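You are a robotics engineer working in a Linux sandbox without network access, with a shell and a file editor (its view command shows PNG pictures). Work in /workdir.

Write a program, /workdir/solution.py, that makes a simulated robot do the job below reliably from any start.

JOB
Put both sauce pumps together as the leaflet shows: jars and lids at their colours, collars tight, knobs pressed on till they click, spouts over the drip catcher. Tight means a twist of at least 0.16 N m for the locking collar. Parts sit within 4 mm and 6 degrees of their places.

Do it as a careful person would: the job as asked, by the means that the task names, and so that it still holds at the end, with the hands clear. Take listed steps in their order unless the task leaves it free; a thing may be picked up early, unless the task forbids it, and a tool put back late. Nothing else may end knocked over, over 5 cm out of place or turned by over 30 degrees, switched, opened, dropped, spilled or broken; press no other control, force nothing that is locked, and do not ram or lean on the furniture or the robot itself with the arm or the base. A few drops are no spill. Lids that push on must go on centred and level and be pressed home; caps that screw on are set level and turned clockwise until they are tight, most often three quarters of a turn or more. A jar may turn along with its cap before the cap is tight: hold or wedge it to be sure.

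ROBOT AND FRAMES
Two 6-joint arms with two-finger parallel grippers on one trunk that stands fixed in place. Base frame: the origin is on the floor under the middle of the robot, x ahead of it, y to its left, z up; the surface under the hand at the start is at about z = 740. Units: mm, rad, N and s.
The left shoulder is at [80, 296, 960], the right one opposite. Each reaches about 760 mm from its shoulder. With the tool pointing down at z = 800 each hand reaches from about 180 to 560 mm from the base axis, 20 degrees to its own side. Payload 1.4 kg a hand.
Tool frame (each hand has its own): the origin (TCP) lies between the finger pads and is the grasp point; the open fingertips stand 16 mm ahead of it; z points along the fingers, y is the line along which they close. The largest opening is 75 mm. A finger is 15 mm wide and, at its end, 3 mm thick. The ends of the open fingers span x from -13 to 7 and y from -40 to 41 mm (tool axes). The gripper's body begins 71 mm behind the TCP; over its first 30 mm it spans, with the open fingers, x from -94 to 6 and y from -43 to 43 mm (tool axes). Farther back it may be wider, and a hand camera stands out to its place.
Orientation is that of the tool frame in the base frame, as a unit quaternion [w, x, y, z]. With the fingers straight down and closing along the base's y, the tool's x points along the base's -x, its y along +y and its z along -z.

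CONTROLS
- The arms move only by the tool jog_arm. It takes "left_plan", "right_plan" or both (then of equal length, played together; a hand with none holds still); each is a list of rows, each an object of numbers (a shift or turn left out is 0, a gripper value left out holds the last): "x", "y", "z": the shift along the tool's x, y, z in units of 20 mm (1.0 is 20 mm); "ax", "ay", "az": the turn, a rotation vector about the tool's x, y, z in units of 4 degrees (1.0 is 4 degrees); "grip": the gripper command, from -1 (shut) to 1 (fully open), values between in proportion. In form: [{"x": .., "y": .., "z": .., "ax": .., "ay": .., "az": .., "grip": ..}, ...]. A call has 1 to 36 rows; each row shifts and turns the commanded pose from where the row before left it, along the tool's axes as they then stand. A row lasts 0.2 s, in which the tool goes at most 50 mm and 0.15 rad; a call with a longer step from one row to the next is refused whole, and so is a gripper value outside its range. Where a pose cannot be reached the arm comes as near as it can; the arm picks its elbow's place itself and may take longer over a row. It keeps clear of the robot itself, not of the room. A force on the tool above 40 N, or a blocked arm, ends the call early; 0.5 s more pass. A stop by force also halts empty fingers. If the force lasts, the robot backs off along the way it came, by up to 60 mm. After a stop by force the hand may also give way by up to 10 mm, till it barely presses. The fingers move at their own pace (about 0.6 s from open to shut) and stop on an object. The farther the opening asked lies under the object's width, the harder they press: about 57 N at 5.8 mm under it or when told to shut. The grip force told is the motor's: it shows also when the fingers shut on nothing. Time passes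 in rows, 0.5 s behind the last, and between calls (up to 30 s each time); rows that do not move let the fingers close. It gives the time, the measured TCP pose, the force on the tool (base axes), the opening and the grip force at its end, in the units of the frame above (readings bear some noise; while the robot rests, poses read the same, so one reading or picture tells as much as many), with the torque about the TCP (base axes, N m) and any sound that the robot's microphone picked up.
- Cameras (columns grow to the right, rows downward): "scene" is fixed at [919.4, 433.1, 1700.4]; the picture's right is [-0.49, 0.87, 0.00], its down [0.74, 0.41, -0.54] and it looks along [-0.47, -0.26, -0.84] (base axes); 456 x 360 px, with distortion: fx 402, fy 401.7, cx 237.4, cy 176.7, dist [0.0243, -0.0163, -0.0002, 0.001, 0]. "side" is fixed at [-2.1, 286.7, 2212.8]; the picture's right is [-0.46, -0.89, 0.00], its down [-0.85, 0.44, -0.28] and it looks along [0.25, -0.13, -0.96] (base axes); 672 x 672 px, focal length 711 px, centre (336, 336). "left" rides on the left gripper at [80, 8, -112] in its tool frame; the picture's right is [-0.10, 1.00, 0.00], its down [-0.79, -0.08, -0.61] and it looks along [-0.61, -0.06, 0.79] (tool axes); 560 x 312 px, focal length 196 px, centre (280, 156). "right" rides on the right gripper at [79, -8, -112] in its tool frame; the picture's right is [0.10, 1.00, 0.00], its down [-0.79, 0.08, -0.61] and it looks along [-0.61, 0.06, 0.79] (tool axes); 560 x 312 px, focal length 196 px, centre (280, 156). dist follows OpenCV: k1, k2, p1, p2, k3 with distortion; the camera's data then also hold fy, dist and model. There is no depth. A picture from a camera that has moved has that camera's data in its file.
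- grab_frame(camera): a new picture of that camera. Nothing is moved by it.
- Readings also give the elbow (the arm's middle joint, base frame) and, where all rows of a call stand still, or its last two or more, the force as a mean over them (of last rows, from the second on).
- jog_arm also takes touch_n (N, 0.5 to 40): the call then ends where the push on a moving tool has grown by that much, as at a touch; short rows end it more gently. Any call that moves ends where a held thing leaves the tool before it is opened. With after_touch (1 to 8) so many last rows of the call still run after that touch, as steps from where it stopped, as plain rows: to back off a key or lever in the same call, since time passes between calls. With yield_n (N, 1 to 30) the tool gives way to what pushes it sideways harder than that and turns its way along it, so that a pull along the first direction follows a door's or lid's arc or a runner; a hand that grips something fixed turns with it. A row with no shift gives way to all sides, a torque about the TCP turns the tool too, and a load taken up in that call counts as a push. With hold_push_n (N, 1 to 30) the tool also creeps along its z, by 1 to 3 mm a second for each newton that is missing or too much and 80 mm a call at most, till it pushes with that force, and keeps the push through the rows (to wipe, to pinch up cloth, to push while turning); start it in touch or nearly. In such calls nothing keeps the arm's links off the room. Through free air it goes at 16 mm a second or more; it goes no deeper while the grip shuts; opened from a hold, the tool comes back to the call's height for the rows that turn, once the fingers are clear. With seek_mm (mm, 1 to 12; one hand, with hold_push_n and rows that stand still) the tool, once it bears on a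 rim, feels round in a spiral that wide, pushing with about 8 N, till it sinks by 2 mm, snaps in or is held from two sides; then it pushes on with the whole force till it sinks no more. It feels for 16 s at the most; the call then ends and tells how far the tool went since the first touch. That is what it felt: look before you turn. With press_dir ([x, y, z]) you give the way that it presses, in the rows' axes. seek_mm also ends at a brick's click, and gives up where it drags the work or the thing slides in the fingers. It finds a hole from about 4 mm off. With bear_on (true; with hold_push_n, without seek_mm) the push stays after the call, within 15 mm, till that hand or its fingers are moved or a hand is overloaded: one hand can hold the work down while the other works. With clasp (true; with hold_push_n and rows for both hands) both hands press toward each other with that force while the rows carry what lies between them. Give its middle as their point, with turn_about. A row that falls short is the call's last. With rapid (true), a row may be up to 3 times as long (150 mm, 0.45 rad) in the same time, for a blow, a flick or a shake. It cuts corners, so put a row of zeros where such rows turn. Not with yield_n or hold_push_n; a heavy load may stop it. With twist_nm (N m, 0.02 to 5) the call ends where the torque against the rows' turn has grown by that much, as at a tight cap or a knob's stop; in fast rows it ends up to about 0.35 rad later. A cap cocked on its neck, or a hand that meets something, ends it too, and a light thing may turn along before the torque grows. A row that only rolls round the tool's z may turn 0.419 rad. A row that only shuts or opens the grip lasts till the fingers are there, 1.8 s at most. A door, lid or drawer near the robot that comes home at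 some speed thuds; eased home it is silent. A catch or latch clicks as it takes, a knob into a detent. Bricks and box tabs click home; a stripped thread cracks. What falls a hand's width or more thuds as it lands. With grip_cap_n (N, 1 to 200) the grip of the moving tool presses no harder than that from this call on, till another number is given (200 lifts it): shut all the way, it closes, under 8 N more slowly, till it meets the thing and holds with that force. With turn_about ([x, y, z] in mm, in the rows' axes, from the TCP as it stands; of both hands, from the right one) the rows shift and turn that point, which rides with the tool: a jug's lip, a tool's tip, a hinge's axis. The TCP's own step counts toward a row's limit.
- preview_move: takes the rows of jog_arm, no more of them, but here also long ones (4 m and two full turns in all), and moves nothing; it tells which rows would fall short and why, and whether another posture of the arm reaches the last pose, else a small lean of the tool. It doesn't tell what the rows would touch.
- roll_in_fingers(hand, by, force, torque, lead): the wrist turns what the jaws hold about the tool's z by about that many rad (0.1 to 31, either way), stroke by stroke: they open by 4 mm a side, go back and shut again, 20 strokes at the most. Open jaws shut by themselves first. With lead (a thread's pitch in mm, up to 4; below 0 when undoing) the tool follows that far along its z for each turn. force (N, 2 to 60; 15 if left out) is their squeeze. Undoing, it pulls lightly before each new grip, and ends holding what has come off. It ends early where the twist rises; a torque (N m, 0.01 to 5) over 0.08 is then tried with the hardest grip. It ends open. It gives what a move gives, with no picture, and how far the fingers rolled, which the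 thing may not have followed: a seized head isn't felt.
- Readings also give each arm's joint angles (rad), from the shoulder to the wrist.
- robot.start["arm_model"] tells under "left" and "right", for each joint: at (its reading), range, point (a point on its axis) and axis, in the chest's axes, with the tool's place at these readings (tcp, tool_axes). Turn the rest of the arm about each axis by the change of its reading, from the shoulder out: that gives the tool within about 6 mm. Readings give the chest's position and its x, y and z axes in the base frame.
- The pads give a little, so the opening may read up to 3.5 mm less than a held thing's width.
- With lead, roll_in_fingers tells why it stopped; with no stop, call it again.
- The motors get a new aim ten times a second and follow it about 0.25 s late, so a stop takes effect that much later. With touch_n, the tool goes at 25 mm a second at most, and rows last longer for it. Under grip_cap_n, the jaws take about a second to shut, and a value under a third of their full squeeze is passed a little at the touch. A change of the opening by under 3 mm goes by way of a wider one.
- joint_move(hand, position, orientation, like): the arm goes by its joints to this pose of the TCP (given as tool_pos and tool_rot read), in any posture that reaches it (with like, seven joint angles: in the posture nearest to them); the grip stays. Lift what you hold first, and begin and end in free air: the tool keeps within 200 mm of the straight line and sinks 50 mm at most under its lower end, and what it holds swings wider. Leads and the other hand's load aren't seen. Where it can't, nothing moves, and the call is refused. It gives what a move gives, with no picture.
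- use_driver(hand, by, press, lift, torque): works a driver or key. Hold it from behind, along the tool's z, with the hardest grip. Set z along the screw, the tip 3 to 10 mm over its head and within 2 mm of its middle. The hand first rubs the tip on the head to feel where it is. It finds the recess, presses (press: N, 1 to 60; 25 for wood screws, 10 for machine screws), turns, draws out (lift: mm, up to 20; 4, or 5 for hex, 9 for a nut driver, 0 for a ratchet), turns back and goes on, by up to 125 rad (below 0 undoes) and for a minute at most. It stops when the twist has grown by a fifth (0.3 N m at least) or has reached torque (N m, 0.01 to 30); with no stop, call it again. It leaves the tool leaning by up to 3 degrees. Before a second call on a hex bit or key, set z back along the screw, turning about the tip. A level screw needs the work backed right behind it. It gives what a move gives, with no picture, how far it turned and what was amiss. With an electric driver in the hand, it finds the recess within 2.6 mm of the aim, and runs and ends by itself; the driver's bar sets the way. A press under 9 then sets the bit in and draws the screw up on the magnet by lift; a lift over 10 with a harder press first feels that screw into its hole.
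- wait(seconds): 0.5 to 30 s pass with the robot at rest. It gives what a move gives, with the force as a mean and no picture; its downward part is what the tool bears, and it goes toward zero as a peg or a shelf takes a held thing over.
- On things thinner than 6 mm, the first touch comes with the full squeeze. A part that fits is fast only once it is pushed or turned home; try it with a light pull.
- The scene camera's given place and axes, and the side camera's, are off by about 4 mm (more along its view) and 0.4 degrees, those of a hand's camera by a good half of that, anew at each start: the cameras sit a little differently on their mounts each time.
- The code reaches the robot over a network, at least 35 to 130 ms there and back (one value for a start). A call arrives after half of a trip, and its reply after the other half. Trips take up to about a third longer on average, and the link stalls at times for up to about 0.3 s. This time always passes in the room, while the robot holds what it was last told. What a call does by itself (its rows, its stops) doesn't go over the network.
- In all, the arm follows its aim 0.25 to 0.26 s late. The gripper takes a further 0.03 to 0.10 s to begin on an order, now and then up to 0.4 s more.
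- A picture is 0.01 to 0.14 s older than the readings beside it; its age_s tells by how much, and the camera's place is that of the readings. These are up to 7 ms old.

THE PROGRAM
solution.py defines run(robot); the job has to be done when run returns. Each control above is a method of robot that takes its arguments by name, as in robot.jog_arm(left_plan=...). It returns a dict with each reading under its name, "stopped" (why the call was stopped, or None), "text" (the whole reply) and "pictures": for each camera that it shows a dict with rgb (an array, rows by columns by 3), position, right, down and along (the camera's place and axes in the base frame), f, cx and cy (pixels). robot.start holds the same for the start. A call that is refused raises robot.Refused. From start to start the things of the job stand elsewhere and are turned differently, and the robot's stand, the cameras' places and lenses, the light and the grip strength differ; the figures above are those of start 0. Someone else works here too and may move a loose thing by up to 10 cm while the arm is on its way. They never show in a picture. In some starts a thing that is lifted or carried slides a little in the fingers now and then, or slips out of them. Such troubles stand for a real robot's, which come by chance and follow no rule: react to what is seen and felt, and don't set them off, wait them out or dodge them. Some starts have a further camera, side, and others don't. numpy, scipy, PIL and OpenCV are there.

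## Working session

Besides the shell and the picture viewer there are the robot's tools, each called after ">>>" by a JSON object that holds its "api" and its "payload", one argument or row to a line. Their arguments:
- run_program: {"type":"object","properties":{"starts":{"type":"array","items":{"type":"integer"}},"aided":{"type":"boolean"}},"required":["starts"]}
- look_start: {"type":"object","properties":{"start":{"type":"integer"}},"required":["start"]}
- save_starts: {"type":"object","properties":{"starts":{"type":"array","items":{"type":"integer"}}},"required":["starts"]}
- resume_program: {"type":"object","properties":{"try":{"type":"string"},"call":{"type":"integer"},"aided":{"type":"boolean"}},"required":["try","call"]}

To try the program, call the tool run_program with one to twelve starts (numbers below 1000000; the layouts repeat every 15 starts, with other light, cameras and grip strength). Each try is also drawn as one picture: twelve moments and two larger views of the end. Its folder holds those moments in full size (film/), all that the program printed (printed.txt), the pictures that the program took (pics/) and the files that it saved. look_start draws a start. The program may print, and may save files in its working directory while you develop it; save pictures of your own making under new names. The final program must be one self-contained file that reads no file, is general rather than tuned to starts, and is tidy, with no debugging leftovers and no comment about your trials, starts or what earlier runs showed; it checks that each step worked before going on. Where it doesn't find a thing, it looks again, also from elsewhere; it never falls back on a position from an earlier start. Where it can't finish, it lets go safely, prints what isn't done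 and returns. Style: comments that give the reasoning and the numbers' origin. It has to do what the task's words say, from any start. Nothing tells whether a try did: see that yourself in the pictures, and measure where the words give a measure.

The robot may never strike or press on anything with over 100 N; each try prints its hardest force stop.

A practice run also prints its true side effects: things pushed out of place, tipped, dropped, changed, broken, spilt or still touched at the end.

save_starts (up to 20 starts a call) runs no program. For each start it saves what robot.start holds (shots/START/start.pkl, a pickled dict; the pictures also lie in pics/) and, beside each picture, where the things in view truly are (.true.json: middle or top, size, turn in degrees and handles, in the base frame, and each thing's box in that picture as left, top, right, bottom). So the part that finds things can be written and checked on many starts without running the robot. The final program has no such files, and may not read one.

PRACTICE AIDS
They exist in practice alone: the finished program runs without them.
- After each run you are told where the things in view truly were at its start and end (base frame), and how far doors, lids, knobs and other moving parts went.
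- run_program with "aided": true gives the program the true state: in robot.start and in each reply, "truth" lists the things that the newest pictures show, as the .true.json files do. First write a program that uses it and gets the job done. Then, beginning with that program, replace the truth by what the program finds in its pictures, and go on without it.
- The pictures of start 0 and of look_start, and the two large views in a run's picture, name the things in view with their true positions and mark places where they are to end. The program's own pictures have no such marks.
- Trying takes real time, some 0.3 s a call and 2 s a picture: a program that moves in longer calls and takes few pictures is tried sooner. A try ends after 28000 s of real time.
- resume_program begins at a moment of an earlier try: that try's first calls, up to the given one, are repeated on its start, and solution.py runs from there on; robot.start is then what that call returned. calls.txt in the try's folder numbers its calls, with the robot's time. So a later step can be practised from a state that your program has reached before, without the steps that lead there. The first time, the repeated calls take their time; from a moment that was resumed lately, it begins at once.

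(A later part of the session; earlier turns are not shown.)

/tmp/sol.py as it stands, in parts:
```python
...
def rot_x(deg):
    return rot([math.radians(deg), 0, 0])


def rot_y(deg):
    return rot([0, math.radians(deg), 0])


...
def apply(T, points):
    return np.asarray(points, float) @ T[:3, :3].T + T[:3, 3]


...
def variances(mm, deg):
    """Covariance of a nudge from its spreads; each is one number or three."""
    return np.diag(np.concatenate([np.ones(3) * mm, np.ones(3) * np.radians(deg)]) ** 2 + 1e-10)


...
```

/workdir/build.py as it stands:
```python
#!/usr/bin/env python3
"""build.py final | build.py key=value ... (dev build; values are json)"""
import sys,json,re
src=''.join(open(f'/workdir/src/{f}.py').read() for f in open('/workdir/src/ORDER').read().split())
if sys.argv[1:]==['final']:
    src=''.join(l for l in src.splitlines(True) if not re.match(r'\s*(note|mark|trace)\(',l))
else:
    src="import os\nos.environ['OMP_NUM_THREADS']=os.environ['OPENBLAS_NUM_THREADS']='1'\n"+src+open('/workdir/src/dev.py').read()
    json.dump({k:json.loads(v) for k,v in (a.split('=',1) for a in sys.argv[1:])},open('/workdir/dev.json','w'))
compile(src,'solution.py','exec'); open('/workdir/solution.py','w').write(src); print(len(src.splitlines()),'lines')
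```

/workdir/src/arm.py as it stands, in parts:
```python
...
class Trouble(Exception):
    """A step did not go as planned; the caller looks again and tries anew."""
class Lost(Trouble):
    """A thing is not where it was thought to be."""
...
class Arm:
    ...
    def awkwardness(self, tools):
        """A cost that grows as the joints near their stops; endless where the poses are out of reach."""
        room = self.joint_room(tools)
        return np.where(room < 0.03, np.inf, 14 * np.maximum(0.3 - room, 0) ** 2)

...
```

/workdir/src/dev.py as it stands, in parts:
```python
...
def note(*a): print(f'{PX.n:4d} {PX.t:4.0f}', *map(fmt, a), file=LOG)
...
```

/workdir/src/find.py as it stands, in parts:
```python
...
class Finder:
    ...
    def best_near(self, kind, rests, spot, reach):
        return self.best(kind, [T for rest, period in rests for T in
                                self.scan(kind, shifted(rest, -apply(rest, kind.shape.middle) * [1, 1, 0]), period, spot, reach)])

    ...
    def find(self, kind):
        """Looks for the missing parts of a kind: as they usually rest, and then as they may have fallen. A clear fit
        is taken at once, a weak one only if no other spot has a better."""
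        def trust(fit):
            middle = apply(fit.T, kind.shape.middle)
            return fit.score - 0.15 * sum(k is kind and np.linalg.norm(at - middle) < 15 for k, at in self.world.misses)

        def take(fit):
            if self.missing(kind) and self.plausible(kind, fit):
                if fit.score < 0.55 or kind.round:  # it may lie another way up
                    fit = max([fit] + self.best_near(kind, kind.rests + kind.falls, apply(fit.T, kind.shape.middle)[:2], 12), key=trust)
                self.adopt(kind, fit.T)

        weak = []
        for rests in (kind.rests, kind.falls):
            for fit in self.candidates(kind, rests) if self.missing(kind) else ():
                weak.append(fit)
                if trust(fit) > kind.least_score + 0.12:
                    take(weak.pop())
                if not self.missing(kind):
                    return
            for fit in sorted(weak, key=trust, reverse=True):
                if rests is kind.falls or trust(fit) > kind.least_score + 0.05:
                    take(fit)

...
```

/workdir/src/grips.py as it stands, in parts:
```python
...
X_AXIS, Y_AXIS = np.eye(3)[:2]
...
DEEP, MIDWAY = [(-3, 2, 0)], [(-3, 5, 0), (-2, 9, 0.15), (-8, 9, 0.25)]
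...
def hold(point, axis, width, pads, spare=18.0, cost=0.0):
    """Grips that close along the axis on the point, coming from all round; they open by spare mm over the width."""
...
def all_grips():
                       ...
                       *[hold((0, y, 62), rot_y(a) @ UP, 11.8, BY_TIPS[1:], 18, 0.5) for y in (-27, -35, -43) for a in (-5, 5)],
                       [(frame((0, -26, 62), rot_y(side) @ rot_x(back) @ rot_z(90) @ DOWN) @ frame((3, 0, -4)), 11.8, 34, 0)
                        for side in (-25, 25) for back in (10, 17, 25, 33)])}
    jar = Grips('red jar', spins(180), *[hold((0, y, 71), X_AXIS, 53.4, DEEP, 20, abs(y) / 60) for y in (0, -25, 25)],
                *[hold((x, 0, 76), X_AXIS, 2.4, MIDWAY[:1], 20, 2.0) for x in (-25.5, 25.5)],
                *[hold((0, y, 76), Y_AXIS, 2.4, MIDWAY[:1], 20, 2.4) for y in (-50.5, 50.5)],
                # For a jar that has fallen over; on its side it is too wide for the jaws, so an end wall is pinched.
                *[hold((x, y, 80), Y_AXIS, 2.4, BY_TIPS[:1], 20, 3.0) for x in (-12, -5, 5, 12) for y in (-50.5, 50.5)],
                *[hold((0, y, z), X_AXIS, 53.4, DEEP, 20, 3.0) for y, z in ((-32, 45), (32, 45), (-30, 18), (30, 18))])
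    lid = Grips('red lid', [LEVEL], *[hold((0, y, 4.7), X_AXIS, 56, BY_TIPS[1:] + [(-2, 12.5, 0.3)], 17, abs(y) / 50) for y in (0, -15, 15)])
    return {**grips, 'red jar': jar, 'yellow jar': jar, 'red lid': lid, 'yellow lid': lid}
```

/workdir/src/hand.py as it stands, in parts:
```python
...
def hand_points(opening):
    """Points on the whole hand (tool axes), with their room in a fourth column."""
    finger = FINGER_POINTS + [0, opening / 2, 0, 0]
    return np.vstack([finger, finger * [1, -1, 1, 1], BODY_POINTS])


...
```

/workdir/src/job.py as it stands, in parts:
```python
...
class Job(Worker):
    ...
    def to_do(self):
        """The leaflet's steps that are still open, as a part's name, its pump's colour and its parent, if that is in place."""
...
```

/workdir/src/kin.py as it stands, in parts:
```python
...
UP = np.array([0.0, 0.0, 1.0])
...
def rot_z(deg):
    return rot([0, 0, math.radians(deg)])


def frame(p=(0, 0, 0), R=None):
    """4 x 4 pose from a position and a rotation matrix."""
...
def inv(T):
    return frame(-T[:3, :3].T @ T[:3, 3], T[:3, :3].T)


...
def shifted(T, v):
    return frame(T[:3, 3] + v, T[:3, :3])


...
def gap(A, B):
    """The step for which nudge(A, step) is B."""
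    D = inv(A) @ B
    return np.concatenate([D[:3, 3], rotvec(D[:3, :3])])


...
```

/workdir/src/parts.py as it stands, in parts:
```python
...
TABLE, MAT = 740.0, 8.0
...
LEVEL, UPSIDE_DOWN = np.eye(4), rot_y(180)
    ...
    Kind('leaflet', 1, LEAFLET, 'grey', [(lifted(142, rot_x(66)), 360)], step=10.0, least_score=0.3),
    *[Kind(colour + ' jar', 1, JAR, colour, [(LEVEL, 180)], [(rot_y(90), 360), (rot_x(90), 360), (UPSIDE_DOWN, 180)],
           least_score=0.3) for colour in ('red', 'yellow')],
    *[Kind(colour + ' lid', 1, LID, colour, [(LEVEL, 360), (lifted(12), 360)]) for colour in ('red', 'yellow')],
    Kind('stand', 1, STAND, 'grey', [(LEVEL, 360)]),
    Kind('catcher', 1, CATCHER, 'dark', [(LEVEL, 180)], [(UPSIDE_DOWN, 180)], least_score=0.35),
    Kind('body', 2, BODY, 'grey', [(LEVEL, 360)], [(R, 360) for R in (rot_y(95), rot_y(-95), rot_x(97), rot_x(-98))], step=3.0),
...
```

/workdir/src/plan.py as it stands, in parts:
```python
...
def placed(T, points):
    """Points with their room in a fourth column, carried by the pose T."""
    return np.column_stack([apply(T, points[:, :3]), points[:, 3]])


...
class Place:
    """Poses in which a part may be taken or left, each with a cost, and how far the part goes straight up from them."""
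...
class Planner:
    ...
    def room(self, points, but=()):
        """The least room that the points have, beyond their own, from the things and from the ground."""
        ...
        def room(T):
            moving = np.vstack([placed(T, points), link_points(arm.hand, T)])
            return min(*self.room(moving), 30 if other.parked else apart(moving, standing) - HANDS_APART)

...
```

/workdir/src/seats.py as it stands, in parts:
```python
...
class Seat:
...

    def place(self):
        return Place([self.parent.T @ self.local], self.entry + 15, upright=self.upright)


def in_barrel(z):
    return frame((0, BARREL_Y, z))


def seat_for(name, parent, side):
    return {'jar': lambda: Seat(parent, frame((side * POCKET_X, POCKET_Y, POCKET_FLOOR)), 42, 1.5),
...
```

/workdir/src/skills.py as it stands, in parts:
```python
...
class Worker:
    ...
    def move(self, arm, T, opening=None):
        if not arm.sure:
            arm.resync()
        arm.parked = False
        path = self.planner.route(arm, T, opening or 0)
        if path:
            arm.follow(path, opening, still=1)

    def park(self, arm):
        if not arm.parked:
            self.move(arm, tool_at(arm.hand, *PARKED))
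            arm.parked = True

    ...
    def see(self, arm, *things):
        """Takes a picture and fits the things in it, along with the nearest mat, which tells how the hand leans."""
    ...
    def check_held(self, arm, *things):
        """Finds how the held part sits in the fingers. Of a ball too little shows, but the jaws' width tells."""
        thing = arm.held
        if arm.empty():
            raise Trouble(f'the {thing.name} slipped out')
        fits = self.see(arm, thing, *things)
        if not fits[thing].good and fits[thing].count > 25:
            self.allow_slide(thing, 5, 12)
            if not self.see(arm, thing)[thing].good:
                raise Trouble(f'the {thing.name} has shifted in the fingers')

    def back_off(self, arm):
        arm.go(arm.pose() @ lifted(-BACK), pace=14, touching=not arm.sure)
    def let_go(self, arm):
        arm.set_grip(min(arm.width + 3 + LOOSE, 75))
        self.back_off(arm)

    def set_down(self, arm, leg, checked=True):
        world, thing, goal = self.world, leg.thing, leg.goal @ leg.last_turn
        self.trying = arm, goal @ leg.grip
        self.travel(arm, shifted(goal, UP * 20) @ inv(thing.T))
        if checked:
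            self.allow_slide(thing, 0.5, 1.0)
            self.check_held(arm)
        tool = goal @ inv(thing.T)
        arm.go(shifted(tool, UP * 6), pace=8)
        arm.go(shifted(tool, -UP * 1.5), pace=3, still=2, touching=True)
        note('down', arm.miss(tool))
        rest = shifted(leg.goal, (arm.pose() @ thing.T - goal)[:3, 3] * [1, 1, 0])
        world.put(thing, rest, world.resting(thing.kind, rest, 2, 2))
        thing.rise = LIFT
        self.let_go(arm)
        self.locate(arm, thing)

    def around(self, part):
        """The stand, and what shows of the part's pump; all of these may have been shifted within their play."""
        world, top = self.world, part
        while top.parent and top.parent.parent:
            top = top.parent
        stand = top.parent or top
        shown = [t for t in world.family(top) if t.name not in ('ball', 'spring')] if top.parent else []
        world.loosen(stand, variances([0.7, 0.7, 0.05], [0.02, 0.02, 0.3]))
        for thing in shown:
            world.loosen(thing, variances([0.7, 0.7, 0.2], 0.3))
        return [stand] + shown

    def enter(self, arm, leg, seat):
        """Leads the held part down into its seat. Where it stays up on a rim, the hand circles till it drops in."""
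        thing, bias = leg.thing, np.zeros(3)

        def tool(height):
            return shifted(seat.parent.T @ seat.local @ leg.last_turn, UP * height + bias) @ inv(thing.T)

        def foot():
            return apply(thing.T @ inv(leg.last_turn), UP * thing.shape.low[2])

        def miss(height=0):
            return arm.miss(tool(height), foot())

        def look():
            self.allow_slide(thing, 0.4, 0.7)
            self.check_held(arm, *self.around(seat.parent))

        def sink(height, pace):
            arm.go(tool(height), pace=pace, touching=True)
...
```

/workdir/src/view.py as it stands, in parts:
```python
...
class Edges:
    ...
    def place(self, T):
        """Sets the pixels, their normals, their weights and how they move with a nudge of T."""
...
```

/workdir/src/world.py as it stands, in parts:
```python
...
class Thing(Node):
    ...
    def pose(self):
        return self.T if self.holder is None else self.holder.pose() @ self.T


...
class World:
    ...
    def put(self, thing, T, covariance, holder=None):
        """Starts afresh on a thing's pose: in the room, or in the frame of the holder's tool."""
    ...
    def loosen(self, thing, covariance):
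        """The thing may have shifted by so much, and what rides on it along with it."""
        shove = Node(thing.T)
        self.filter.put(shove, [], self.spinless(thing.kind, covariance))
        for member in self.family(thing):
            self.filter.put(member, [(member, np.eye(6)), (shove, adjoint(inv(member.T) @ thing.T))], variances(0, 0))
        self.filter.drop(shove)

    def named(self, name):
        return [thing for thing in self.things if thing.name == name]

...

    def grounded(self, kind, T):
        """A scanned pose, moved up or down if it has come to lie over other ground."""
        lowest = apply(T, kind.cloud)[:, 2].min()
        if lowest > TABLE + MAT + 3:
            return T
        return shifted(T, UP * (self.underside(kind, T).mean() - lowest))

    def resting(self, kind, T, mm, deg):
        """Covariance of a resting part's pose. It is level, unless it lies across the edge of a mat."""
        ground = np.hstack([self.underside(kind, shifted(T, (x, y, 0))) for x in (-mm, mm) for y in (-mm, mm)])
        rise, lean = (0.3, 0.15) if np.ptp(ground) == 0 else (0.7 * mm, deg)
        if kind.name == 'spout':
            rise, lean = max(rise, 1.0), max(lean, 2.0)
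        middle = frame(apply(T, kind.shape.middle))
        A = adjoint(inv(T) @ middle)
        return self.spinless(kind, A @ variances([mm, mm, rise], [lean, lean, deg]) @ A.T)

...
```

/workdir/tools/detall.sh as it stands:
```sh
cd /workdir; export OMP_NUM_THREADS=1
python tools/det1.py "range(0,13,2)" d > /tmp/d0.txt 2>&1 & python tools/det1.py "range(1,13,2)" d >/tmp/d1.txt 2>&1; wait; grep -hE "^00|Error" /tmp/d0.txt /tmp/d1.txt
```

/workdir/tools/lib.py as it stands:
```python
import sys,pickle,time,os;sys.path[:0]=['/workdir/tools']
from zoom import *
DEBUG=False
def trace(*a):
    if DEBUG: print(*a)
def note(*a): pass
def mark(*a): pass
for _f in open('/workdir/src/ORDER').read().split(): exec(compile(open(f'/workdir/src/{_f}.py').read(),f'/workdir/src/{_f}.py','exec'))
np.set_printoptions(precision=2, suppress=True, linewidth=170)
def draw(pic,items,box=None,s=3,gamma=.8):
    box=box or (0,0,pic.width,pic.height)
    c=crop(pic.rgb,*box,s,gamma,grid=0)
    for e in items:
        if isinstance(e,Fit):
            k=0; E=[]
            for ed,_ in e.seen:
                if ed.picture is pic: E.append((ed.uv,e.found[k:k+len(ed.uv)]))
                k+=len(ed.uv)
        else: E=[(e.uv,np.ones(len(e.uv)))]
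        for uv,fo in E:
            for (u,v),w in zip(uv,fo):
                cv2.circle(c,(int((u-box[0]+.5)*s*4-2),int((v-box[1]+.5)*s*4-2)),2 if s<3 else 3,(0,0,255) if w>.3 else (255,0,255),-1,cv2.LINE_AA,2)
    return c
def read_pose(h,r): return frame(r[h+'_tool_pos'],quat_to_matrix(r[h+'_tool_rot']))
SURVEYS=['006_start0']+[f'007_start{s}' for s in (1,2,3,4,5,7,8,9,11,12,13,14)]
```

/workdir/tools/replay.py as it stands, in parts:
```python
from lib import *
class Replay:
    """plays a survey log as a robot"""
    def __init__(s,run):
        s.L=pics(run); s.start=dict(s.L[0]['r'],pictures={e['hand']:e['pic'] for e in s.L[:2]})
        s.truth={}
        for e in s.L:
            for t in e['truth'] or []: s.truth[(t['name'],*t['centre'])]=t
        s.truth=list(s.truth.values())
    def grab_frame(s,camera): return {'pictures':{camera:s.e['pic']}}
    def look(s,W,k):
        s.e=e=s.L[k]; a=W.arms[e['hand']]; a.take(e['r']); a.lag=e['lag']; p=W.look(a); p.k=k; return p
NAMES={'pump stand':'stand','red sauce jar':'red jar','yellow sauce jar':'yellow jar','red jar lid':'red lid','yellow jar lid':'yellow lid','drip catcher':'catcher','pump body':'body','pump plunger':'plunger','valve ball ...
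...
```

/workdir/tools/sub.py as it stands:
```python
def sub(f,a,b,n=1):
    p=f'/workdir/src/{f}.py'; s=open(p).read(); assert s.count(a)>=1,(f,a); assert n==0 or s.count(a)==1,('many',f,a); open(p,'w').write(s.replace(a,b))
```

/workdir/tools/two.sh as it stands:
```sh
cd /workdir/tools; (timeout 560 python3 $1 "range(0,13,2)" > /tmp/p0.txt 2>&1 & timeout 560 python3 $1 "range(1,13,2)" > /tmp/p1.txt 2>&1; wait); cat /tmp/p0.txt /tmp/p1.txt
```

```bash
cd /workdir/tools; python3 - <<'EOF'
from sub import sub
sub('parts', """[(rot_y(90), 360), (rot_x(90), 360), (UPSIDE_DOWN, 180)],
           least_score=0.3) for colour in ('red', 'yellow')],""", """[(rot_y(90), 360), (rot_x(90), 360)], least_score=0.3)
      for colour in ('red', 'yellow')],""")
sub('parts', "[(LEVEL, 180)], [(UPSIDE_DOWN, 180)], least_score=0.35)", "[(LEVEL, 180)], least_score=0.35)")
sub('find', """                if fit.score < 0.55 or kind.round:  # it may lie another way up
                    fit = max([fit] + self.best_near(kind, kind.rests + kind.falls, apply(fit.T, kind.shape.middle)[:2], 12), key=trust)
""", """                if fit.score < 0.55 or kind.round:  # it may lie another way up
                    fit = max([fit] + self.best_near(kind, likely, apply(fit.T, kind.shape.middle)[:2], 12), key=trust)
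""")
sub('find', """        weak = []
        for rests in""", """        weak, likely = [], kind.rests + (kind.falls if any(k is kind for k, _ in self.world.misses) else [])
        for rests in""")
sub('grips', """,
                *[hold((0, y, z), X_AXIS, 53.4, DEEP, 20, 3.0) for y, z in ((-32, 45), (32, 45), (-30, 18), (30, 18))])""", """,
                *[hold((0, y, 45), X_AXIS, 53.4, DEEP, 20, 3.0) for y in (-32, 32)])""")
EOF
cd ..; ./build.py >/dev/null; bash tools/detall.sh
```

```text
006_start0 23 missing [] []
007_start2 22 missing [] []
007_start4 25 missing [] ['spout[643.0, -308.0, 752.0]t96:6']
007_start7 29 missing [] ['spring[230.0, -296.0, 762.0]t0:15', 'spout[557.0, -296.0, 756.0]t94:5', 'yellow jar[423.0, 547.0, 782.0]t0:7']
007_start9 19 missing [] ['spout[519.0, -240.0, 756.0]t95:5']
007_start12 22 missing [] []
007_start14 20 missing [] ['spout[438.0, -174.0, 756.0]t95:8']
007_start1 22 missing [] []
007_start3 20 missing [] ['spout[583.0, -277.0, 752.0]t88:4']
007_start5 32 missing [] ['spout[605.0, -230.0, 756.0]t95:4', 'yellow jar[509.0, 520.0, 789.0]t7:8', 'spout[537.0, -340.0, 756.0]t95:5']
007_start8 27 missing ['ball'] ['yellow jar[344.0, 593.0, 788.0]t6:4', 'ball[543.0, -136.0, 755.0]t0:245']
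007_start11 20 missing [] ['yellow jar[445.0, 656.0, 790.0]t9:9']
007_start13 29 missing ['collar'] ['spout[483.0, -320.0, 750.0]t98:5']
```

```bash
cd /workdir; bash tools/two.sh plan2.py | cut -c1-600
```

```text
{'stand': 46, 'catcher': 328, 'body': 965, 'plunger': 1108, 'ball': 6, 'spring': 69, 'collar': 264, 'knob': 572, 'spout': 2948, 'red jar': 386, 'yellow jar': 386, 'red lid': 666, 'yellow lid': 666} 7
006_start0 spring:L0/0  ball:R0/0  stand[482. 165.]->[342. 135.]True catcher:L1/0w2  jar:L0/0 L8/8  body:L8/8 L40/49c2.5  lid:L0/0 L8/8  ball:R0/41 R0/24  spring:L25/65c3.2[6s] R41/41[7s]  plunger:L33/32 R24/24  collar:L14/0  screw:156 collar:R0/0 L0/0  screw:210 knob:L25/24 R24/24  spout:R7/48H30c4.0 R10/44H30c6.2  29
007_start2 spring:L0/0  ball:L0/0  stand[437. 177.]->[377. 137.]True catcher:L17/16w2  jar:L0/0 L8/8  body:L33/32 L33/33  lid:L0/0 L0/0  ball:L0/0 R0/24  spring:L33/57c2.9[6s] R41/49c2.8[7s]  plunger:L25/24 R33/33  collar:L0/0  screw:156 collar:R6/8 L0/0  screw:198 knob:L25/24 R33/33  spout:NONE[ 690. -256.] R39/41c8.8[7s] R3/48H30c3.9  39
007_start4 stand[519.  51.]->[399.  91.]True catcher:L0/0w2  jar:L8/8 L14/16  body:L33/32 L57/57c3.9  lid:L8/8 L8/8  ball:R0/24 R0/8  spring:R16/16 R8/8  plunger:R33/32 R25/24  collar:R0/0c3.5 L0/0  screw:78 collar:R0/0  screw:132 knob:R24/24 R16/16  spout:NONE[ 611. -267.] R41/90H35c7.0  15
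007_start7 stand[431.  67.]->[301.  67.]True catcher:L11/0w2  jar:L0/0 L8/8  body:L8/8 L24/24  lid:L0/0 L0/0  ball:R0/24 R0/0  spring:NONE[ 229. -298.] R33/58c2.9[5s]  plunger:R24/25 R8/8  collar:R0/0 L0/0  screw:144 collar:R0/0  screw:216 knob:R25/25 R15/16  spout:R15/56H30c3.9 R17/54H27c4.4  18
007_start9 stand[384.  61.]->[354. 101.]True catcher:L2/0w2  jar:L0/0 L12/16  body:L16/16 L49/49c4.2 L8/8  lid:L0/0 L8/8  ball:L16/0 R33/16  spring:L16/16 R17/17  plunger:R33/33 R25/24  collar:R0/0 L0/0  screw:150 collar:R0/0 L0/0  screw:204 knob:R33/33 R25/24  spout:R18/38H30c4.5 R12/0c6.6[46s] R3/48H30c3.9  59
007_start12 spring:L0/0  stand[543.  97.]->[413. 127.]True catcher:L1/0w2  jar:L0/0 L17/16  body:L32/33 L65/65c6.3 L16/16  lid:L8/8 L8/8  ball:L16/8 R33/25  spring:L8/8 R25/25  plunger:R49/49 R33/33  collar:R2/0 L0/0  screw:162 collar:R0/0c2.8 L0/0  screw:186 knob:L41/41 R33/33  spout:R12/45H27c4.0 NONE[ 647. -471.]  16
007_start14 spring:R1/0  stand[456. 118.]->[296.  88.]True catcher:L6/0w2 L0/0w2  jar:L0/0 L1/0  body:L17/17 L14/16  lid:L0/0 L0/0  ball:L0/0 R0/8  spring:L1/0 R25/66c2.8[6s]  plunger:R24/25 R8/8  collar:R0/0 L0/0  screw:138 collar:R6/16 L0/0  screw:222 knob:R25/25 R16/16  spout:R27/56H27c4.7 R25/56H41c6.2  23
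{'stand': 46, 'catcher': 328, 'body': 965, 'plunger': 1108, 'ball': 6, 'spring': 69, 'collar': 264, 'knob': 572, 'spout': 2948, 'red jar': 386, 'yellow jar': 386, 'red lid': 666, 'yellow lid': 666} 9
007_start1 spring:L0/0  ball:L0/8  stand[562. 171.]->[402. 161.]True catcher:L10/8w2  jar:L16/16 L24/25  body:L51/65c3.7 L46/49c3.2  lid:L0/0 L17/16  ball:L16/0 L8/0  spring:L0/0 L33/33  plunger:L41/41 R33/33  collar:R1/0 L0/0  screw:162 collar:R5/8 L0/0  screw:198 knob:L41/41 R33/33  spout:R21/56H27c5.8[6s] R17/49H27c5.0  23
007_start3 spring:L0/0 L0/0  ball:L0/0  stand[480. 109.]->[350.  99.]True catcher:L1/0w2  jar:L0/0 L16/16  body:L25/33c2.5 L0/0 L57/57c5.1 L8/8  lid:L0/0 L0/0  ball:L16/0 L0/0  spring:L0/0 L0/0  plunger:R33/33 R16/16  collar:R0/0 L0/0  screw:156 collar:R10/8 L0/0  screw:198 knob:R33/33 R12/16  spout:R17/49H26c4.9 R22/33c8.1[14s] R3/48H30c3.9  40
007_start5 stand[502.  81.]->[402. 101.]True catcher:L4/0w2  jar:L0/0 L10/16  body:L32/41w19c2.7 L42/49c3.3  lid:L0/0 L8/8  ball:L33/0 R8/25  spring:L16/16 R25/25  plunger:R41/41 R25/25  collar:R13/8c2.5 L0/0  screw:150 collar:R7/8c2.9 L0/0  screw:96 knob:R41/41 R25/25  spout:R18/49H27c5.1 R12/70H35c4.2  14
007_start8 stand[375. 105.]->[295.  95.]True catcher:L9/8w2  jar:L0/0 L6/9  body:L25/25 L27/33  lid:L0/0 L0/0  ball:L8/0  no ball is to be seen ball:NONE[ 400. -230.]  spring:L0/0 R8/8  plunger:L25/24 R16/16  collar:L2/0  screw:144 collar:R0/0  screw:216 knob:R25/24 R16/16  spout:R13/70H30c5.4 R24/45H27c5.8[6s]  15
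007_start11 spring:L0/0  stand[510. 219.]->[400. 199.]True catcher:L0/0w2  jar:L0/0 L24/33  body:L33/33 L41/41  lid:L0/0 L8/8  ball:L0/0 L8/0  spring:L0/0 R33/33  plunger:L25/24 L33/33  collar:L0/0  screw:168 collar:R8/8 L0/0  screw:192 knob:L25/24 L41/41  spout:R20/41H27c4.2 R14/65H27c5.2  12
007_start13 catcher:L11/0w2  jar:L0/0 L24/24  body:L0/0 L41/41c2.5  lid:L0/0 L0/0  ball:L8/0 L0/0  spring:L0/0 R25/25  plunger:L8/8 L33/33  no collar is to be seen collar:R0/0 L0/0  screw:96 no collar is to be seen collar:R0/0 L0/0  screw:246 knob:R25/25 R33/33  spout:R2/12c6.1[11s] L3/39H30c4.0 R3/0c7.4[7s] L20/41H27c4.3  34
```

```bash
cd /workdir/runs; ls | tail -30 | paste -sd' '; for d in 02[0-4]*; do [ -f $d/log.txt ] && awk -v d=$d '/ LEG /{n=$4; if(n=="red"||n=="yellow")n=$5} /SITS/{$1="";$2="";$3="";print n,$0}' $d/log.txt; done | sort -s -k1,1 | sed 's/  */ /g' | awk '{c[$1]++; if(c[$1]<=9)print}' | cut -c1-90 | column -c 200
```

```text
007_start14 007_start2 007_start3 007_start4 007_start5 007_start7 007_start8 007_start9 008_start6 009_start6 010_start6 011_start6 012_start6 013_start6 014_start6 015_start6 016_start6 017_start6 018_start6 019_start6 020_start6 021_start6 022_start6 023_start6 024_start0 024_start1 024_start2 024_start3 024_start5 024_start7bash: column: command not found
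```

```bash
cd /workdir/runs; for d in 02[0-4]*; do [ -f $d/log.txt ] && awk -v d=$d '/ LEG /{n=$4; if(n=="red"||n=="yellow")n=$5} /SITS/{$1="";$2="";$3="";print n,$0}' $d/log.txt; done | sort -s -k1,1 | sed 's/  */ /g; s/\[ /[/g; s/ \]/]/g; s/set()//' | awk '{c[$1]++; if(c[$1]<=10)print}' | cut -c1-70 | paste - - | cut -c1-200
```

```text
ball 0.00 0.00 [-0. 0. -100.5][-0. 0. -0.] {'thud'}	ball 0.00 0.00 [0. 0. -100.5][-0. -0. -0.] 
ball 0.00 0.00 [0. 0. -100.5][0. -0. 0.] {'thud'}	ball 0.00 0.00 [0. 0. -100.5][0. 0. 0.] 
body 0.76 239.28 [-0.4 0.9 0.7][0.3 -0. -0.2] 	body 0.61 141.33 [0.5 -0.3 1.7][-0.4 -0.1 -0.7] 
body 0.71 166.38 [-0.3 0.3 1.1][-0.4 -0.1 -0.5] 	body 0.67 179.30 [-0.3 -0.3 1.3][-0.5 -0.2 0.5] 
body 0.71 207.21 [-1.4 0.5 2.2][-0.5 -0.3 0.7] 	body 0.66 213.49 [0.4 -0.1 0.9][-0.5 0.2 0.] 
body 0.47 159.54 [-1.1 -1.1 1.4][-1.1 0.7 0.9] 	body 0.55 156.61 [0.3 -0.7 1.5][-0.1 -0.1 -0.9] 
catcher 0.62 414.22 [0.4 0.6 0.4][-0.4 0.1 0.2] 	catcher 0.77 322.27 [2.2 0.6 1.3][-2.2 0.4 0.] 
catcher 0.51 333.76 [2.4 1.9 0.8][-0.3 -0.1 -0.3] 	catcher 0.64 398.76 [-3.3 0.8 -0.5][0.5 1.1 0.1] 
catcher 0.57 385.64 [1.1 1.5 -3.2][-1.1 -0.6 0.2] 	catcher 0.64 292.09 [-2.4 -2.3 6.][-2.5 1.3 -0.2] 
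collar 0.60 122.01 [-1.1 -0. -1.5][0. -1.5 -0.] 	jar 0.56 356.27 [0. 0.1 -0.5][-0.6 0.2 0.4] 
jar 0.62 356.05 [-0.6 0.2 -1.3][-0.3 -0.3 0.4] 	jar 0.52 322.50 [-0.1 1.4 -0.9][0.6 0.1 0.2] 
jar 0.53 357.13 [-0.3 -0.9 -0.5][-0.1 0.1 0.2] 	jar 0.58 333.77 [-0.2 0.5 -1.3][0.5 0.2 0.2] 
jar 0.56 358.70 [0.6 0.5 -1.4][-0.4 0. 0.2] 	jar 0.61 325.95 [0.5 0.1 -0.2][0.2 -0.1 0.4] 
jar 0.52 359.28 [-0.8 -0. -1.4][-0.6 -0.3 -0.2] 	jar 0.56 333.10 [-1.1 0.5 -0.1][0.5 -0.3 0.2] 
jar 0.48 357.01 [0.8 0.5 -0.2][0.9 0.3 -0.2] 	lid 0.76 213.33 [-0.7 1.1 -0.5][-0.3 -0.2 -0.2] 
lid 0.76 213.01 [0.9 0.7 -1.7][0.6 0.2 0.1] 	lid 0.71 228.28 [0. 1.3 -1.][-0.2 0.3 -0.3] 
lid 0.65 195.71 [-0.4 2.1 -1.5][-1.5 0.3 -0.] 	lid 0.73 212.53 [1.1 1.7 -2.1][0.8 0.2 -0.3] 
lid 0.70 200.51 [0.3 1.6 -1.7][-1.8 0.3 0.7] 	lid 0.83 174.14 [-0.1 1.2 -2.][1. 0.2 0.1] 
lid 0.67 196.94 [0.5 1.8 -1.9][-1.5 0.4 -0.5] 	plunger 0.63 67.55 [0.1 0. -0.5][-0.3 0.2 0.] 
plunger 0.62 66.74 [0.1 0.2 -0.8][0.2 -0.4 0.] 	spout 0.69 191.09 [-0. 0.2 1.8][2.2 0.3 1.2] 
spout 0.61 204.47 [0. -0.2 -2.1][0.5 -0.2 0.8] 	spring 0.00 0.00 [0. 0. -60.5][0. -0. 0.] 
spring 0.00 0.00 [-0. 0. -60.5][-0. -0. -0.] 	
```

```bash
cd /workdir; cat src/view.py | sed -n 95,314p
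```

```text
        self.picture = picture
        eye = inv(T)[:3, 3]
        p, t = shape.outline(eye)
        ok = picture.shows(apply(T, p))
        ok[ok] = shape.visible(p[ok], eye)
        for other, U in others:
            if ok.any():
                ok[ok] = ~other.blocks(apply(inv(U) @ T, p[ok]), inv(U)[:3, 3], 0.3)
        self.index = np.flatnonzero(ok)
        self.slack = shape.slack * picture.f / np.linalg.norm(eye)
        if len(self.index) > most:
            self.index = self.index[np.linspace(0, len(self.index) - 1, most).astype(int)]
        self.p, self.t = p[self.index], t[self.index]
        self.place(T)

    def place(self, T):
        """Sets the pixels, their normals, their weights and how they move with a nudge of T."""
        pic, R = self.picture, T[:3, :3]
        c = apply(T, self.p)
        z = np.maximum(c[:, 2], 1.0)
        D = np.zeros((len(c), 2, 3))
        D[:, 0, 0] = D[:, 1, 1] = pic.f / z
        D[:, :, 2] = -pic.f * c[:, :2] / z[:, None] ** 2
        D = D @ R
        self.uv = pic.project(c)
        self.J = np.concatenate([D, np.cross(self.p[:, None, :], D)], 2)
        d = np.einsum('nij,nj->ni', D, self.t)
        length = np.linalg.norm(d, axis=1) + 1e-9
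        self.normal = np.stack([-d[:, 1], d[:, 0]], 1) / length[:, None]
        self.across = np.einsum('ni,nij->nj', self.normal, self.J)
        self.weight = np.minimum(length * z / pic.f, 1.0)  # an edge seen end-on counts for little
        self.double = np.stack([self.normal[:, 0] ** 2 - self.normal[:, 1] ** 2, 2 * self.normal.prod(1)], 1)

    def moved(self, steps):
        return (np.float32(steps) @ np.float32(self.J.reshape(-1, 6).T)).reshape(len(steps), -1, 2) + np.float32(self.uv)

    def scores(self, steps, blur):
        """Summed agreement with the picture's edges after each of the nudges."""
        seen = lookup(self.picture.field(blur), self.moved(steps))
        return seen.reshape(len(steps), -1) @ (self.double * self.weight[:, None]).ravel().astype(np.float32)

    def territory(self):
        """How far each point may look to either side before an edge belongs to a parallel neighbour."""
        n, uv = self.normal.astype(np.float32), self.uv.astype(np.float32)
        t = n[:, ::-1] * np.float32([1, -1])
        across, along = n @ uv.T - (n * uv).sum(1)[:, None], t @ uv.T - (t * uv).sum(1)[:, None]
        near = (np.abs(along) < np.minimum(3 * np.abs(across), 4)) & (np.abs(n @ n.T) > 0.9) & (np.abs(across) > 0.8)
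        return (np.where(near & (across < 0), across / 2, -99).max(1), np.where(near & (across > 0), across / 2, 99).min(1))

    def match(self, reach, territory=None):
        """For each point the offset (pixels along its normal) of the best edge within reach, and that edge's worth."""
        s = np.arange(-reach - 1, reach + 1.01, 0.5)
        at = self.uv[:, None, :] + s[None, :, None] * self.normal[:, None, :]
        gx, gy = lookup(self.picture.gx, at), lookup(self.picture.gy, at)
        nx, ny = self.normal[:, 0, None, None], self.normal[:, 1, None, None]
        across = np.sqrt(((gx * nx + gy * ny) ** 2).mean(2))
        whole = np.sqrt((gx * gx + gy * gy).mean(2)) + 1e-6
        mid = across[:, 1:-1]
        peak = (mid >= across[:, :-2]) & (mid > across[:, 2:])
        if territory is not None:
            peak &= (s[1:-1] > territory[0][:, None] - 0.25) & (s[1:-1] < territory[1][:, None] + 0.25)
        worth = peak * mid ** 2 / (mid ** 2 + 6) * (mid / whole[:, 1:-1]) ** 6
        k = (worth * mid ** 0.3 * np.exp(-0.5 * (s[1:-1] / reach * 1.5) ** 2)).argmax(1)
        n = np.arange(len(k))
        a, b, c = across[n, k], across[n, k + 1], across[n, k + 2]
        return s[k + 1] + 0.25 * np.clip((a - c) / np.minimum(a - 2 * b + c, -1e-6), -1, 1), worth[n, k]


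class Core(Edges):
    """Points inside a see-through shape, where the picture should be busy. They guide the search and no more."""

    tint = 'grey'

    def __init__(self, picture, points, along, T, others):
        ok = picture.shows(apply(T, points))
        for other, U in others:
            ok[ok] = ~other.blocks(apply(inv(U) @ T, points[ok]), inv(U)[:3, 3], 0.3)
        self.picture, self.p, self.t = picture, points[ok], along[ok]
        self.place(T)

    def scores(self, steps, blur):
        return lookup(self.picture.tint(self.tint, max(blur, 1.4)), self.moved(steps)) @ np.float32(self.weight)


class Gleam(Core):
    """The bright band along a polished tube. The tube's outline mirrors the table and is hard to see, but the
    ceiling is mirrored where the surface faces half way between the eye and straight up."""

    tint = 'bright'

    def __init__(self, picture, points, along, radius, T, others):
        to_eye = inv(T)[:3, 3] - points
        up = (picture.T @ T)[2, :3]
        facing = to_eye / np.linalg.norm(to_eye, axis=1, keepdims=True) + up
        facing -= (facing * along).sum(1, keepdims=True) * along
        lit = (np.abs(along @ up) < 0.75) & (np.linalg.norm(facing, axis=1) > 0.3)
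        points = points + radius * facing / (np.linalg.norm(facing, axis=1, keepdims=True) + 1e-9)
        super().__init__(picture, points[lit], along[lit], T, others)
        self.width = radius * picture.f / np.linalg.norm(to_eye, axis=1).mean()
        self.slack = 0.04 * self.width ** 2  # from close by the outline is the better guide

    def match(self, reach, territory=None):
        s = np.arange(-reach - 0.5, reach + 0.51, 0.5)
        wide = np.arange(-math.ceil(reach + 1.6 * self.width), math.ceil(reach + 1.6 * self.width) + 0.1, 0.5)
        light = lookup(np.float32(self.picture.rgb[..., 1]), self.uv[:, None] + wide[:, None] * self.normal[:, None]) + 8
        inner, outer = [np.exp(-0.5 * ((wide[:, None] - s) / (k * self.width)) ** 2) for k in (0.35, 0.9)]
        rise = (light @ (inner / inner.sum(0))) / (light @ (outer / outer.sum(0))) - 1
        k, n = rise[:, 1:-1].argmax(1), np.arange(len(rise))
        a, b, c = rise[n, k], rise[n, k + 1], rise[n, k + 2]
        worth = (b >= np.maximum(a, c)) * ramp(b, 0.02, 0.12)
        return s[k + 1] + 0.25 * np.clip((a - c) / np.minimum(a - 2 * b + c, -1e-6), -1, 1), worth


class Glint(Gleam):
    """The same on a polished ball, where the lamps make one bright spot. It tells of all directions alike."""

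    def __init__(self, picture, radius, T, others):
        eye = inv(T)[:3, 3]
        first = unit(np.cross(eye, [0.31, 0.83, 0.07]))
        along = np.array([rot(unit(eye) * a) @ first for a in np.arange(16) * math.pi / 16])
        spot = radius * unit(unit(eye) + (picture.T @ T)[2, :3])
        Core.__init__(self, picture, np.tile(spot, (16, 1)), along, T, others)
        self.width = radius * picture.f / np.linalg.norm(eye)
        self.slack = 0.1 * self.width

    def match(self, reach, territory=None):
        grid = np.mgrid[-1:1:21j, -1:1:21j].reshape(2, -1).T
        grid = grid[np.linalg.norm(grid, axis=1) <= 1] * (0.5 * self.width + reach)
        light = lookup(np.float32(self.picture.rgb[..., 1]), self.uv[:1, None] + grid)[0] + 8
        rise = light / np.percentile(light, 40)
        weight = np.maximum(rise - (1 + rise.max()) / 2, 1e-6)
        return self.normal @ (weight @ grid) / weight.sum(), np.full(len(self.p), ramp(rise.max(), 1.15, 1.5))


def cues(picture, shape, T, others, most):
    """All that one picture should show of a shape."""
    found = [Edges(picture, shape, T, others, most // 2 if shape.tube else most)]
    if shape.tube:
        found.append(Gleam(picture, *shape.tube, T, others))
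    if shape.core:
        found.append(Core(picture, *shape.core, T, others))
    if shape.ball:
        found.append(Glint(picture, shape.ball, T, others))
    return [cue for cue in found if len(cue.p) >= 10]


class Fit:
    """Where a shape is, from a guess T and that guess's covariance. A view is a picture, the pose of T's frame in
    that camera's frame, and the other shapes with their poses there."""

    def __init__(self, views, shape, T, covariance, draws=1500):
        self.views, self.shape = views, shape
        self.T, self.score, self.count = T, 0.0, 0.0
        self.guess, self.prior = T, np.linalg.inv(covariance)
        self.search(covariance, draws)
        self.refine()

    def search(self, covariance, draws):
        """Coarse to fine: draw nudges, keep the best few, draw again round them, until they agree within a pixel."""
        root = np.linalg.cholesky(covariance)
        random = np.random.default_rng(0)
        for _ in range(2):
            most = 160 if len(self.views) == 1 else 90
            edges = [e for picture, C, others in self.views for e in cues(picture, self.shape, C @ self.T, others, most)]
            if not edges:
                return
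            offset = gap(self.guess, self.T)
            steps = random.standard_normal((draws, 6)) @ root.T
            steps[0] = 0
            across = np.vstack([e.across for e in edges])
            for round_ in range(7):
                scatter = math.sqrt(np.mean((across @ np.cov(steps.T) * across).sum(1)))
                if scatter < 0.6:
                    break
                blur = 0.7 if scatter < 2.5 else 1.4 if scatter < 7 else 2.8
                total = steps + offset
                worth = agreement(edges, steps, blur) - 0.003 * ((total @ self.prior) * total).sum(1)
                best = steps[np.argsort(-worth)[:24]]
                width = 0.4 * np.linalg.cholesky(np.cov(best.T) + 0.01 * np.cov(steps.T) + 1e-4 * covariance)
                steps = np.vstack([best, np.repeat(best, 16, 0) + random.standard_normal((384, 6)) @ width.T])
                if round_ >= 3:
                    steps = np.vstack([best[:1], best[0] + 0.7 * (steps - steps.mean(0))])
            self.T = nudge(self.T, steps[0])
            if np.abs(across @ steps[0]).max() < 6:
                return
            root, draws = root * 0.35, 400

    def refine(self):
        """Least squares on the nearest edges, with less and less patience for those far off."""
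        most = 500 if len(self.views) == 1 else 250
        self.seen = [(cue, C) for picture, C, others in self.views
                     for cue in cues(picture, self.shape, C @ self.T, others, most) if type(cue) is not Core]
        if not self.seen:
            return
        territory = [e.territory() for e, _ in self.seen]
        slack = np.hstack([np.full(len(e.p), e.slack) for e, _ in self.seen])
        for reach in (2.5, 2, 1.5, 1.5, 1.5):
            off, worth = np.hstack([e.match(reach + round(2 * e.slack) / 2, t if reach < 2.5 else None)
                                    for (e, _), t in zip(self.seen, territory)])
            A, weight = np.vstack([e.across for e, _ in self.seen]), np.hstack([e.weight for e, _ in self.seen])
            step = np.zeros(6)
            for _ in range(3):
                w = weight * worth / (1 + ((off - A @ step) / (0.4 * reach + 1.5 * slack)) ** 2) ** 2
                # Neighbouring points err alike (bevels, blur), so a whole part is trusted like 40 points of 0.5 pixel.
                w *= min(0.4, 40 * len(self.views) / max(w.sum(), 1)) / (0.5 + slack) ** 2
                H, g = (A.T * w) @ A, (A.T * w) @ off
                step = np.linalg.solve(H + self.prior, g - self.prior @ gap(self.guess, self.T))
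            self.T = nudge(self.T, step)
            for e, C in self.seen:
                e.place(C @ self.T)
        self.information, self.pull = H, g - H @ step
        self.found = worth * np.exp(-0.5 * ((off - A @ step) / (0.8 + slack)) ** 2)
        self.count = float(weight.sum())
        self.score = float(weight @ self.found) / self.count
        self.surprise = math.sqrt(gap(self.guess, self.T) @ self.prior @ gap(self.guess, self.T))


def agreement(edges, steps, blur):
    """Mean agreement of several pictures' edges with the shape's after each of the nudges."""
    return sum(e.scores(steps, blur) for e in edges) / sum(e.weight.sum() for e in edges)
```

```bash
cd /workdir/tools; python3 - <<'EOF'
from sub import sub
sub('seats', """    def place(self):
        return Place([self.parent.T @ self.local], self.entry + 15, upright=self.upright)
""", """    def place(self):
        return Place([self.parent.T @ self.local], self.entry + 15, upright=self.upright)

    def holds(self, thing):
        \"\"\"Whether the part has gone home. A part that is down can be no further to the side than its play allows, so
        its height and its angles are what counts; these are held well within the 4 mm and 6 degrees asked for.\"\"\"
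        off = gap(self.parent.T @ self.local, thing.T)
        return np.linalg.norm(off[:2]) < self.play + 4 and -6 < off[2] < 3.3 and math.degrees(np.linalg.norm(off[3:])) < 4.5
""")
sub('skills', """        self.let_go(arm)
        fit = self.see(arm, *self.around(seat.parent), thing)[thing]
        off = gap(seat.parent.T @ seat.local, thing.T)
        note('SITS', fit.score, fit.count, off, arm.heard)
""", """        self.let_go(arm)
        if not seat.drop and thing.name != 'knob':  # a knob's click has told already
            self.check_seated(arm, thing, seat)
        note('HEARD', arm.heard)

    def check_seated(self, arm, thing, seat):
        \"\"\"One view may mislead, so a part counts as loose again only if a second one agrees.\"\"\"
        world = self.world
        for again in (False, True):
            if again:
                world.loosen(thing, variances([3, 3, 6], 4))
                self.step_aside(arm, thing)
            fit = self.see(arm, *self.around(seat.parent), thing)[thing]
            note('SITS', fit.score, fit.count, gap(seat.parent.T @ seat.local, thing.T))
            if fit.good and seat.holds(thing):
                return
        world.put(thing, thing.T, variances(2, 2))
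        raise Trouble(f'the {thing.name} does not sit right') if fit.good else Lost(thing)

    def step_aside(self, arm, thing):
        \"\"\"Takes the hand's camera a little way round the thing.\"\"\"
        hub = frame(apply(thing.T, thing.shape.middle))
        for up, turn in itertools.product((10, 40), (35, -35, 20, -20, 0)):
            T = shifted(hub @ frame(R=rot_z(turn)) @ inv(hub) @ arm.pose(), UP * up)
            if arm.awkwardness(T) < 1 and self.planner.room(placed(T, hand_points(arm.width)))[0] > 12:
                return self.move(arm, T)
""")
sub('skills', """            self.check_held(arm, *self.around(seat.parent))

""", """            shown = self.around(seat.parent)
            fits = self.check_held(arm, *shown)
            if not any(fits[t].good for t in shown):
                raise Lost(shown[0])

""")
sub('skills', """                raise Trouble(f'the {thing.name} has shifted in the fingers')
""", """                raise Trouble(f'the {thing.name} has shifted in the fingers')
        return fits
""")
sub('world', """        rise, lean = (0.3, 0.15) if np.ptp(ground) == 0 else (0.7 * mm, deg)
""", """        rise, lean = (0.3, 0.15) if np.ptp(ground) == 0 and not self.over_stand(kind, T) else (0.7 * mm, deg)
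""")
sub('world', """        if lowest > TABLE + MAT + 3:
""", """        if lowest > TABLE + MAT + 3 or self.over_stand(kind, T):
""")
sub('world', """    def grounded(self, kind, T):""", """    def over_stand(self, kind, T):
        return kind.name != 'stand' and any(np.abs(apply(inv(stand.T) @ T, kind.shape.middle)[:2]).max() < 93 for stand in self.named('stand'))

    def grounded(self, kind, T):""")
sub('world', "It is level, unless it lies across the edge of a mat.", "It is level, unless it lies across the edge of a mat or on the stand.")
EOF
cd ..; head -12 src/kin.py; cat build.py
```

```text
import math
import numpy as np
import cv2

UP = np.array([0.0, 0.0, 1.0])


def unit(v):
    v = np.asarray(v, float)
    return v / np.linalg.norm(v)


#!/usr/bin/env python3
"""build.py final | build.py key=value ... (dev build; values are json)"""
import sys,json,re
src=''.join(open(f'/workdir/src/{f}.py').read() for f in open('/workdir/src/ORDER').read().split())
if sys.argv[1:]==['final']:
    src=''.join(l for l in src.splitlines(True) if not re.match(r'\s*(note|mark|trace)\(',l))
else:
    src="import os\nos.environ['OMP_NUM_THREADS']=os.environ['OPENBLAS_NUM_THREADS']='1'\n"+src+open('/workdir/src/dev.py').read()
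    json.dump({k:json.loads(v) for k,v in (a.split('=',1) for a in sys.argv[1:])},open('/workdir/dev.json','w'))
compile(src,'solution.py','exec'); open('/workdir/solution.py','w').write(src); print(len(src.splitlines()),'lines')
```

```bash
cd /workdir/tools; python3 - <<'EOF'
from sub import sub
sub('kin', "import math\n", "import itertools\nimport math\n")
sub('job', """        mishaps = []
        for _ in range(120):
            if not self.to_do() or len(mishaps) > 20:
                break
""", """        mishaps = []
        for _ in range(120):
            if not self.to_do() or len(mishaps) > 20 or self.surveys > 9:
                break
""")
sub('job', """        for arm in self.world.arms.values():
            self.park(arm)
        if self.to_do():""", """        self.finish()
        if self.to_do():""")
sub('job', """    def do(self):
""", """    def finish(self):
        \"\"\"Sets down what is still held and takes the hands clear; each of these is tried twice.\"\"\"
        for act in [self.free_hands] * 2 + [lambda arm=arm: self.park(arm) for arm in self.world.arms.values()] * 2:
            try:
                act()
            except Trouble as trouble:
                print('While clearing the hands:', trouble)

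    def do(self):
""")
EOF
cd ..; ./build.py calls=1500 minutes=45 trace=0
```

```text
2690 lines
```

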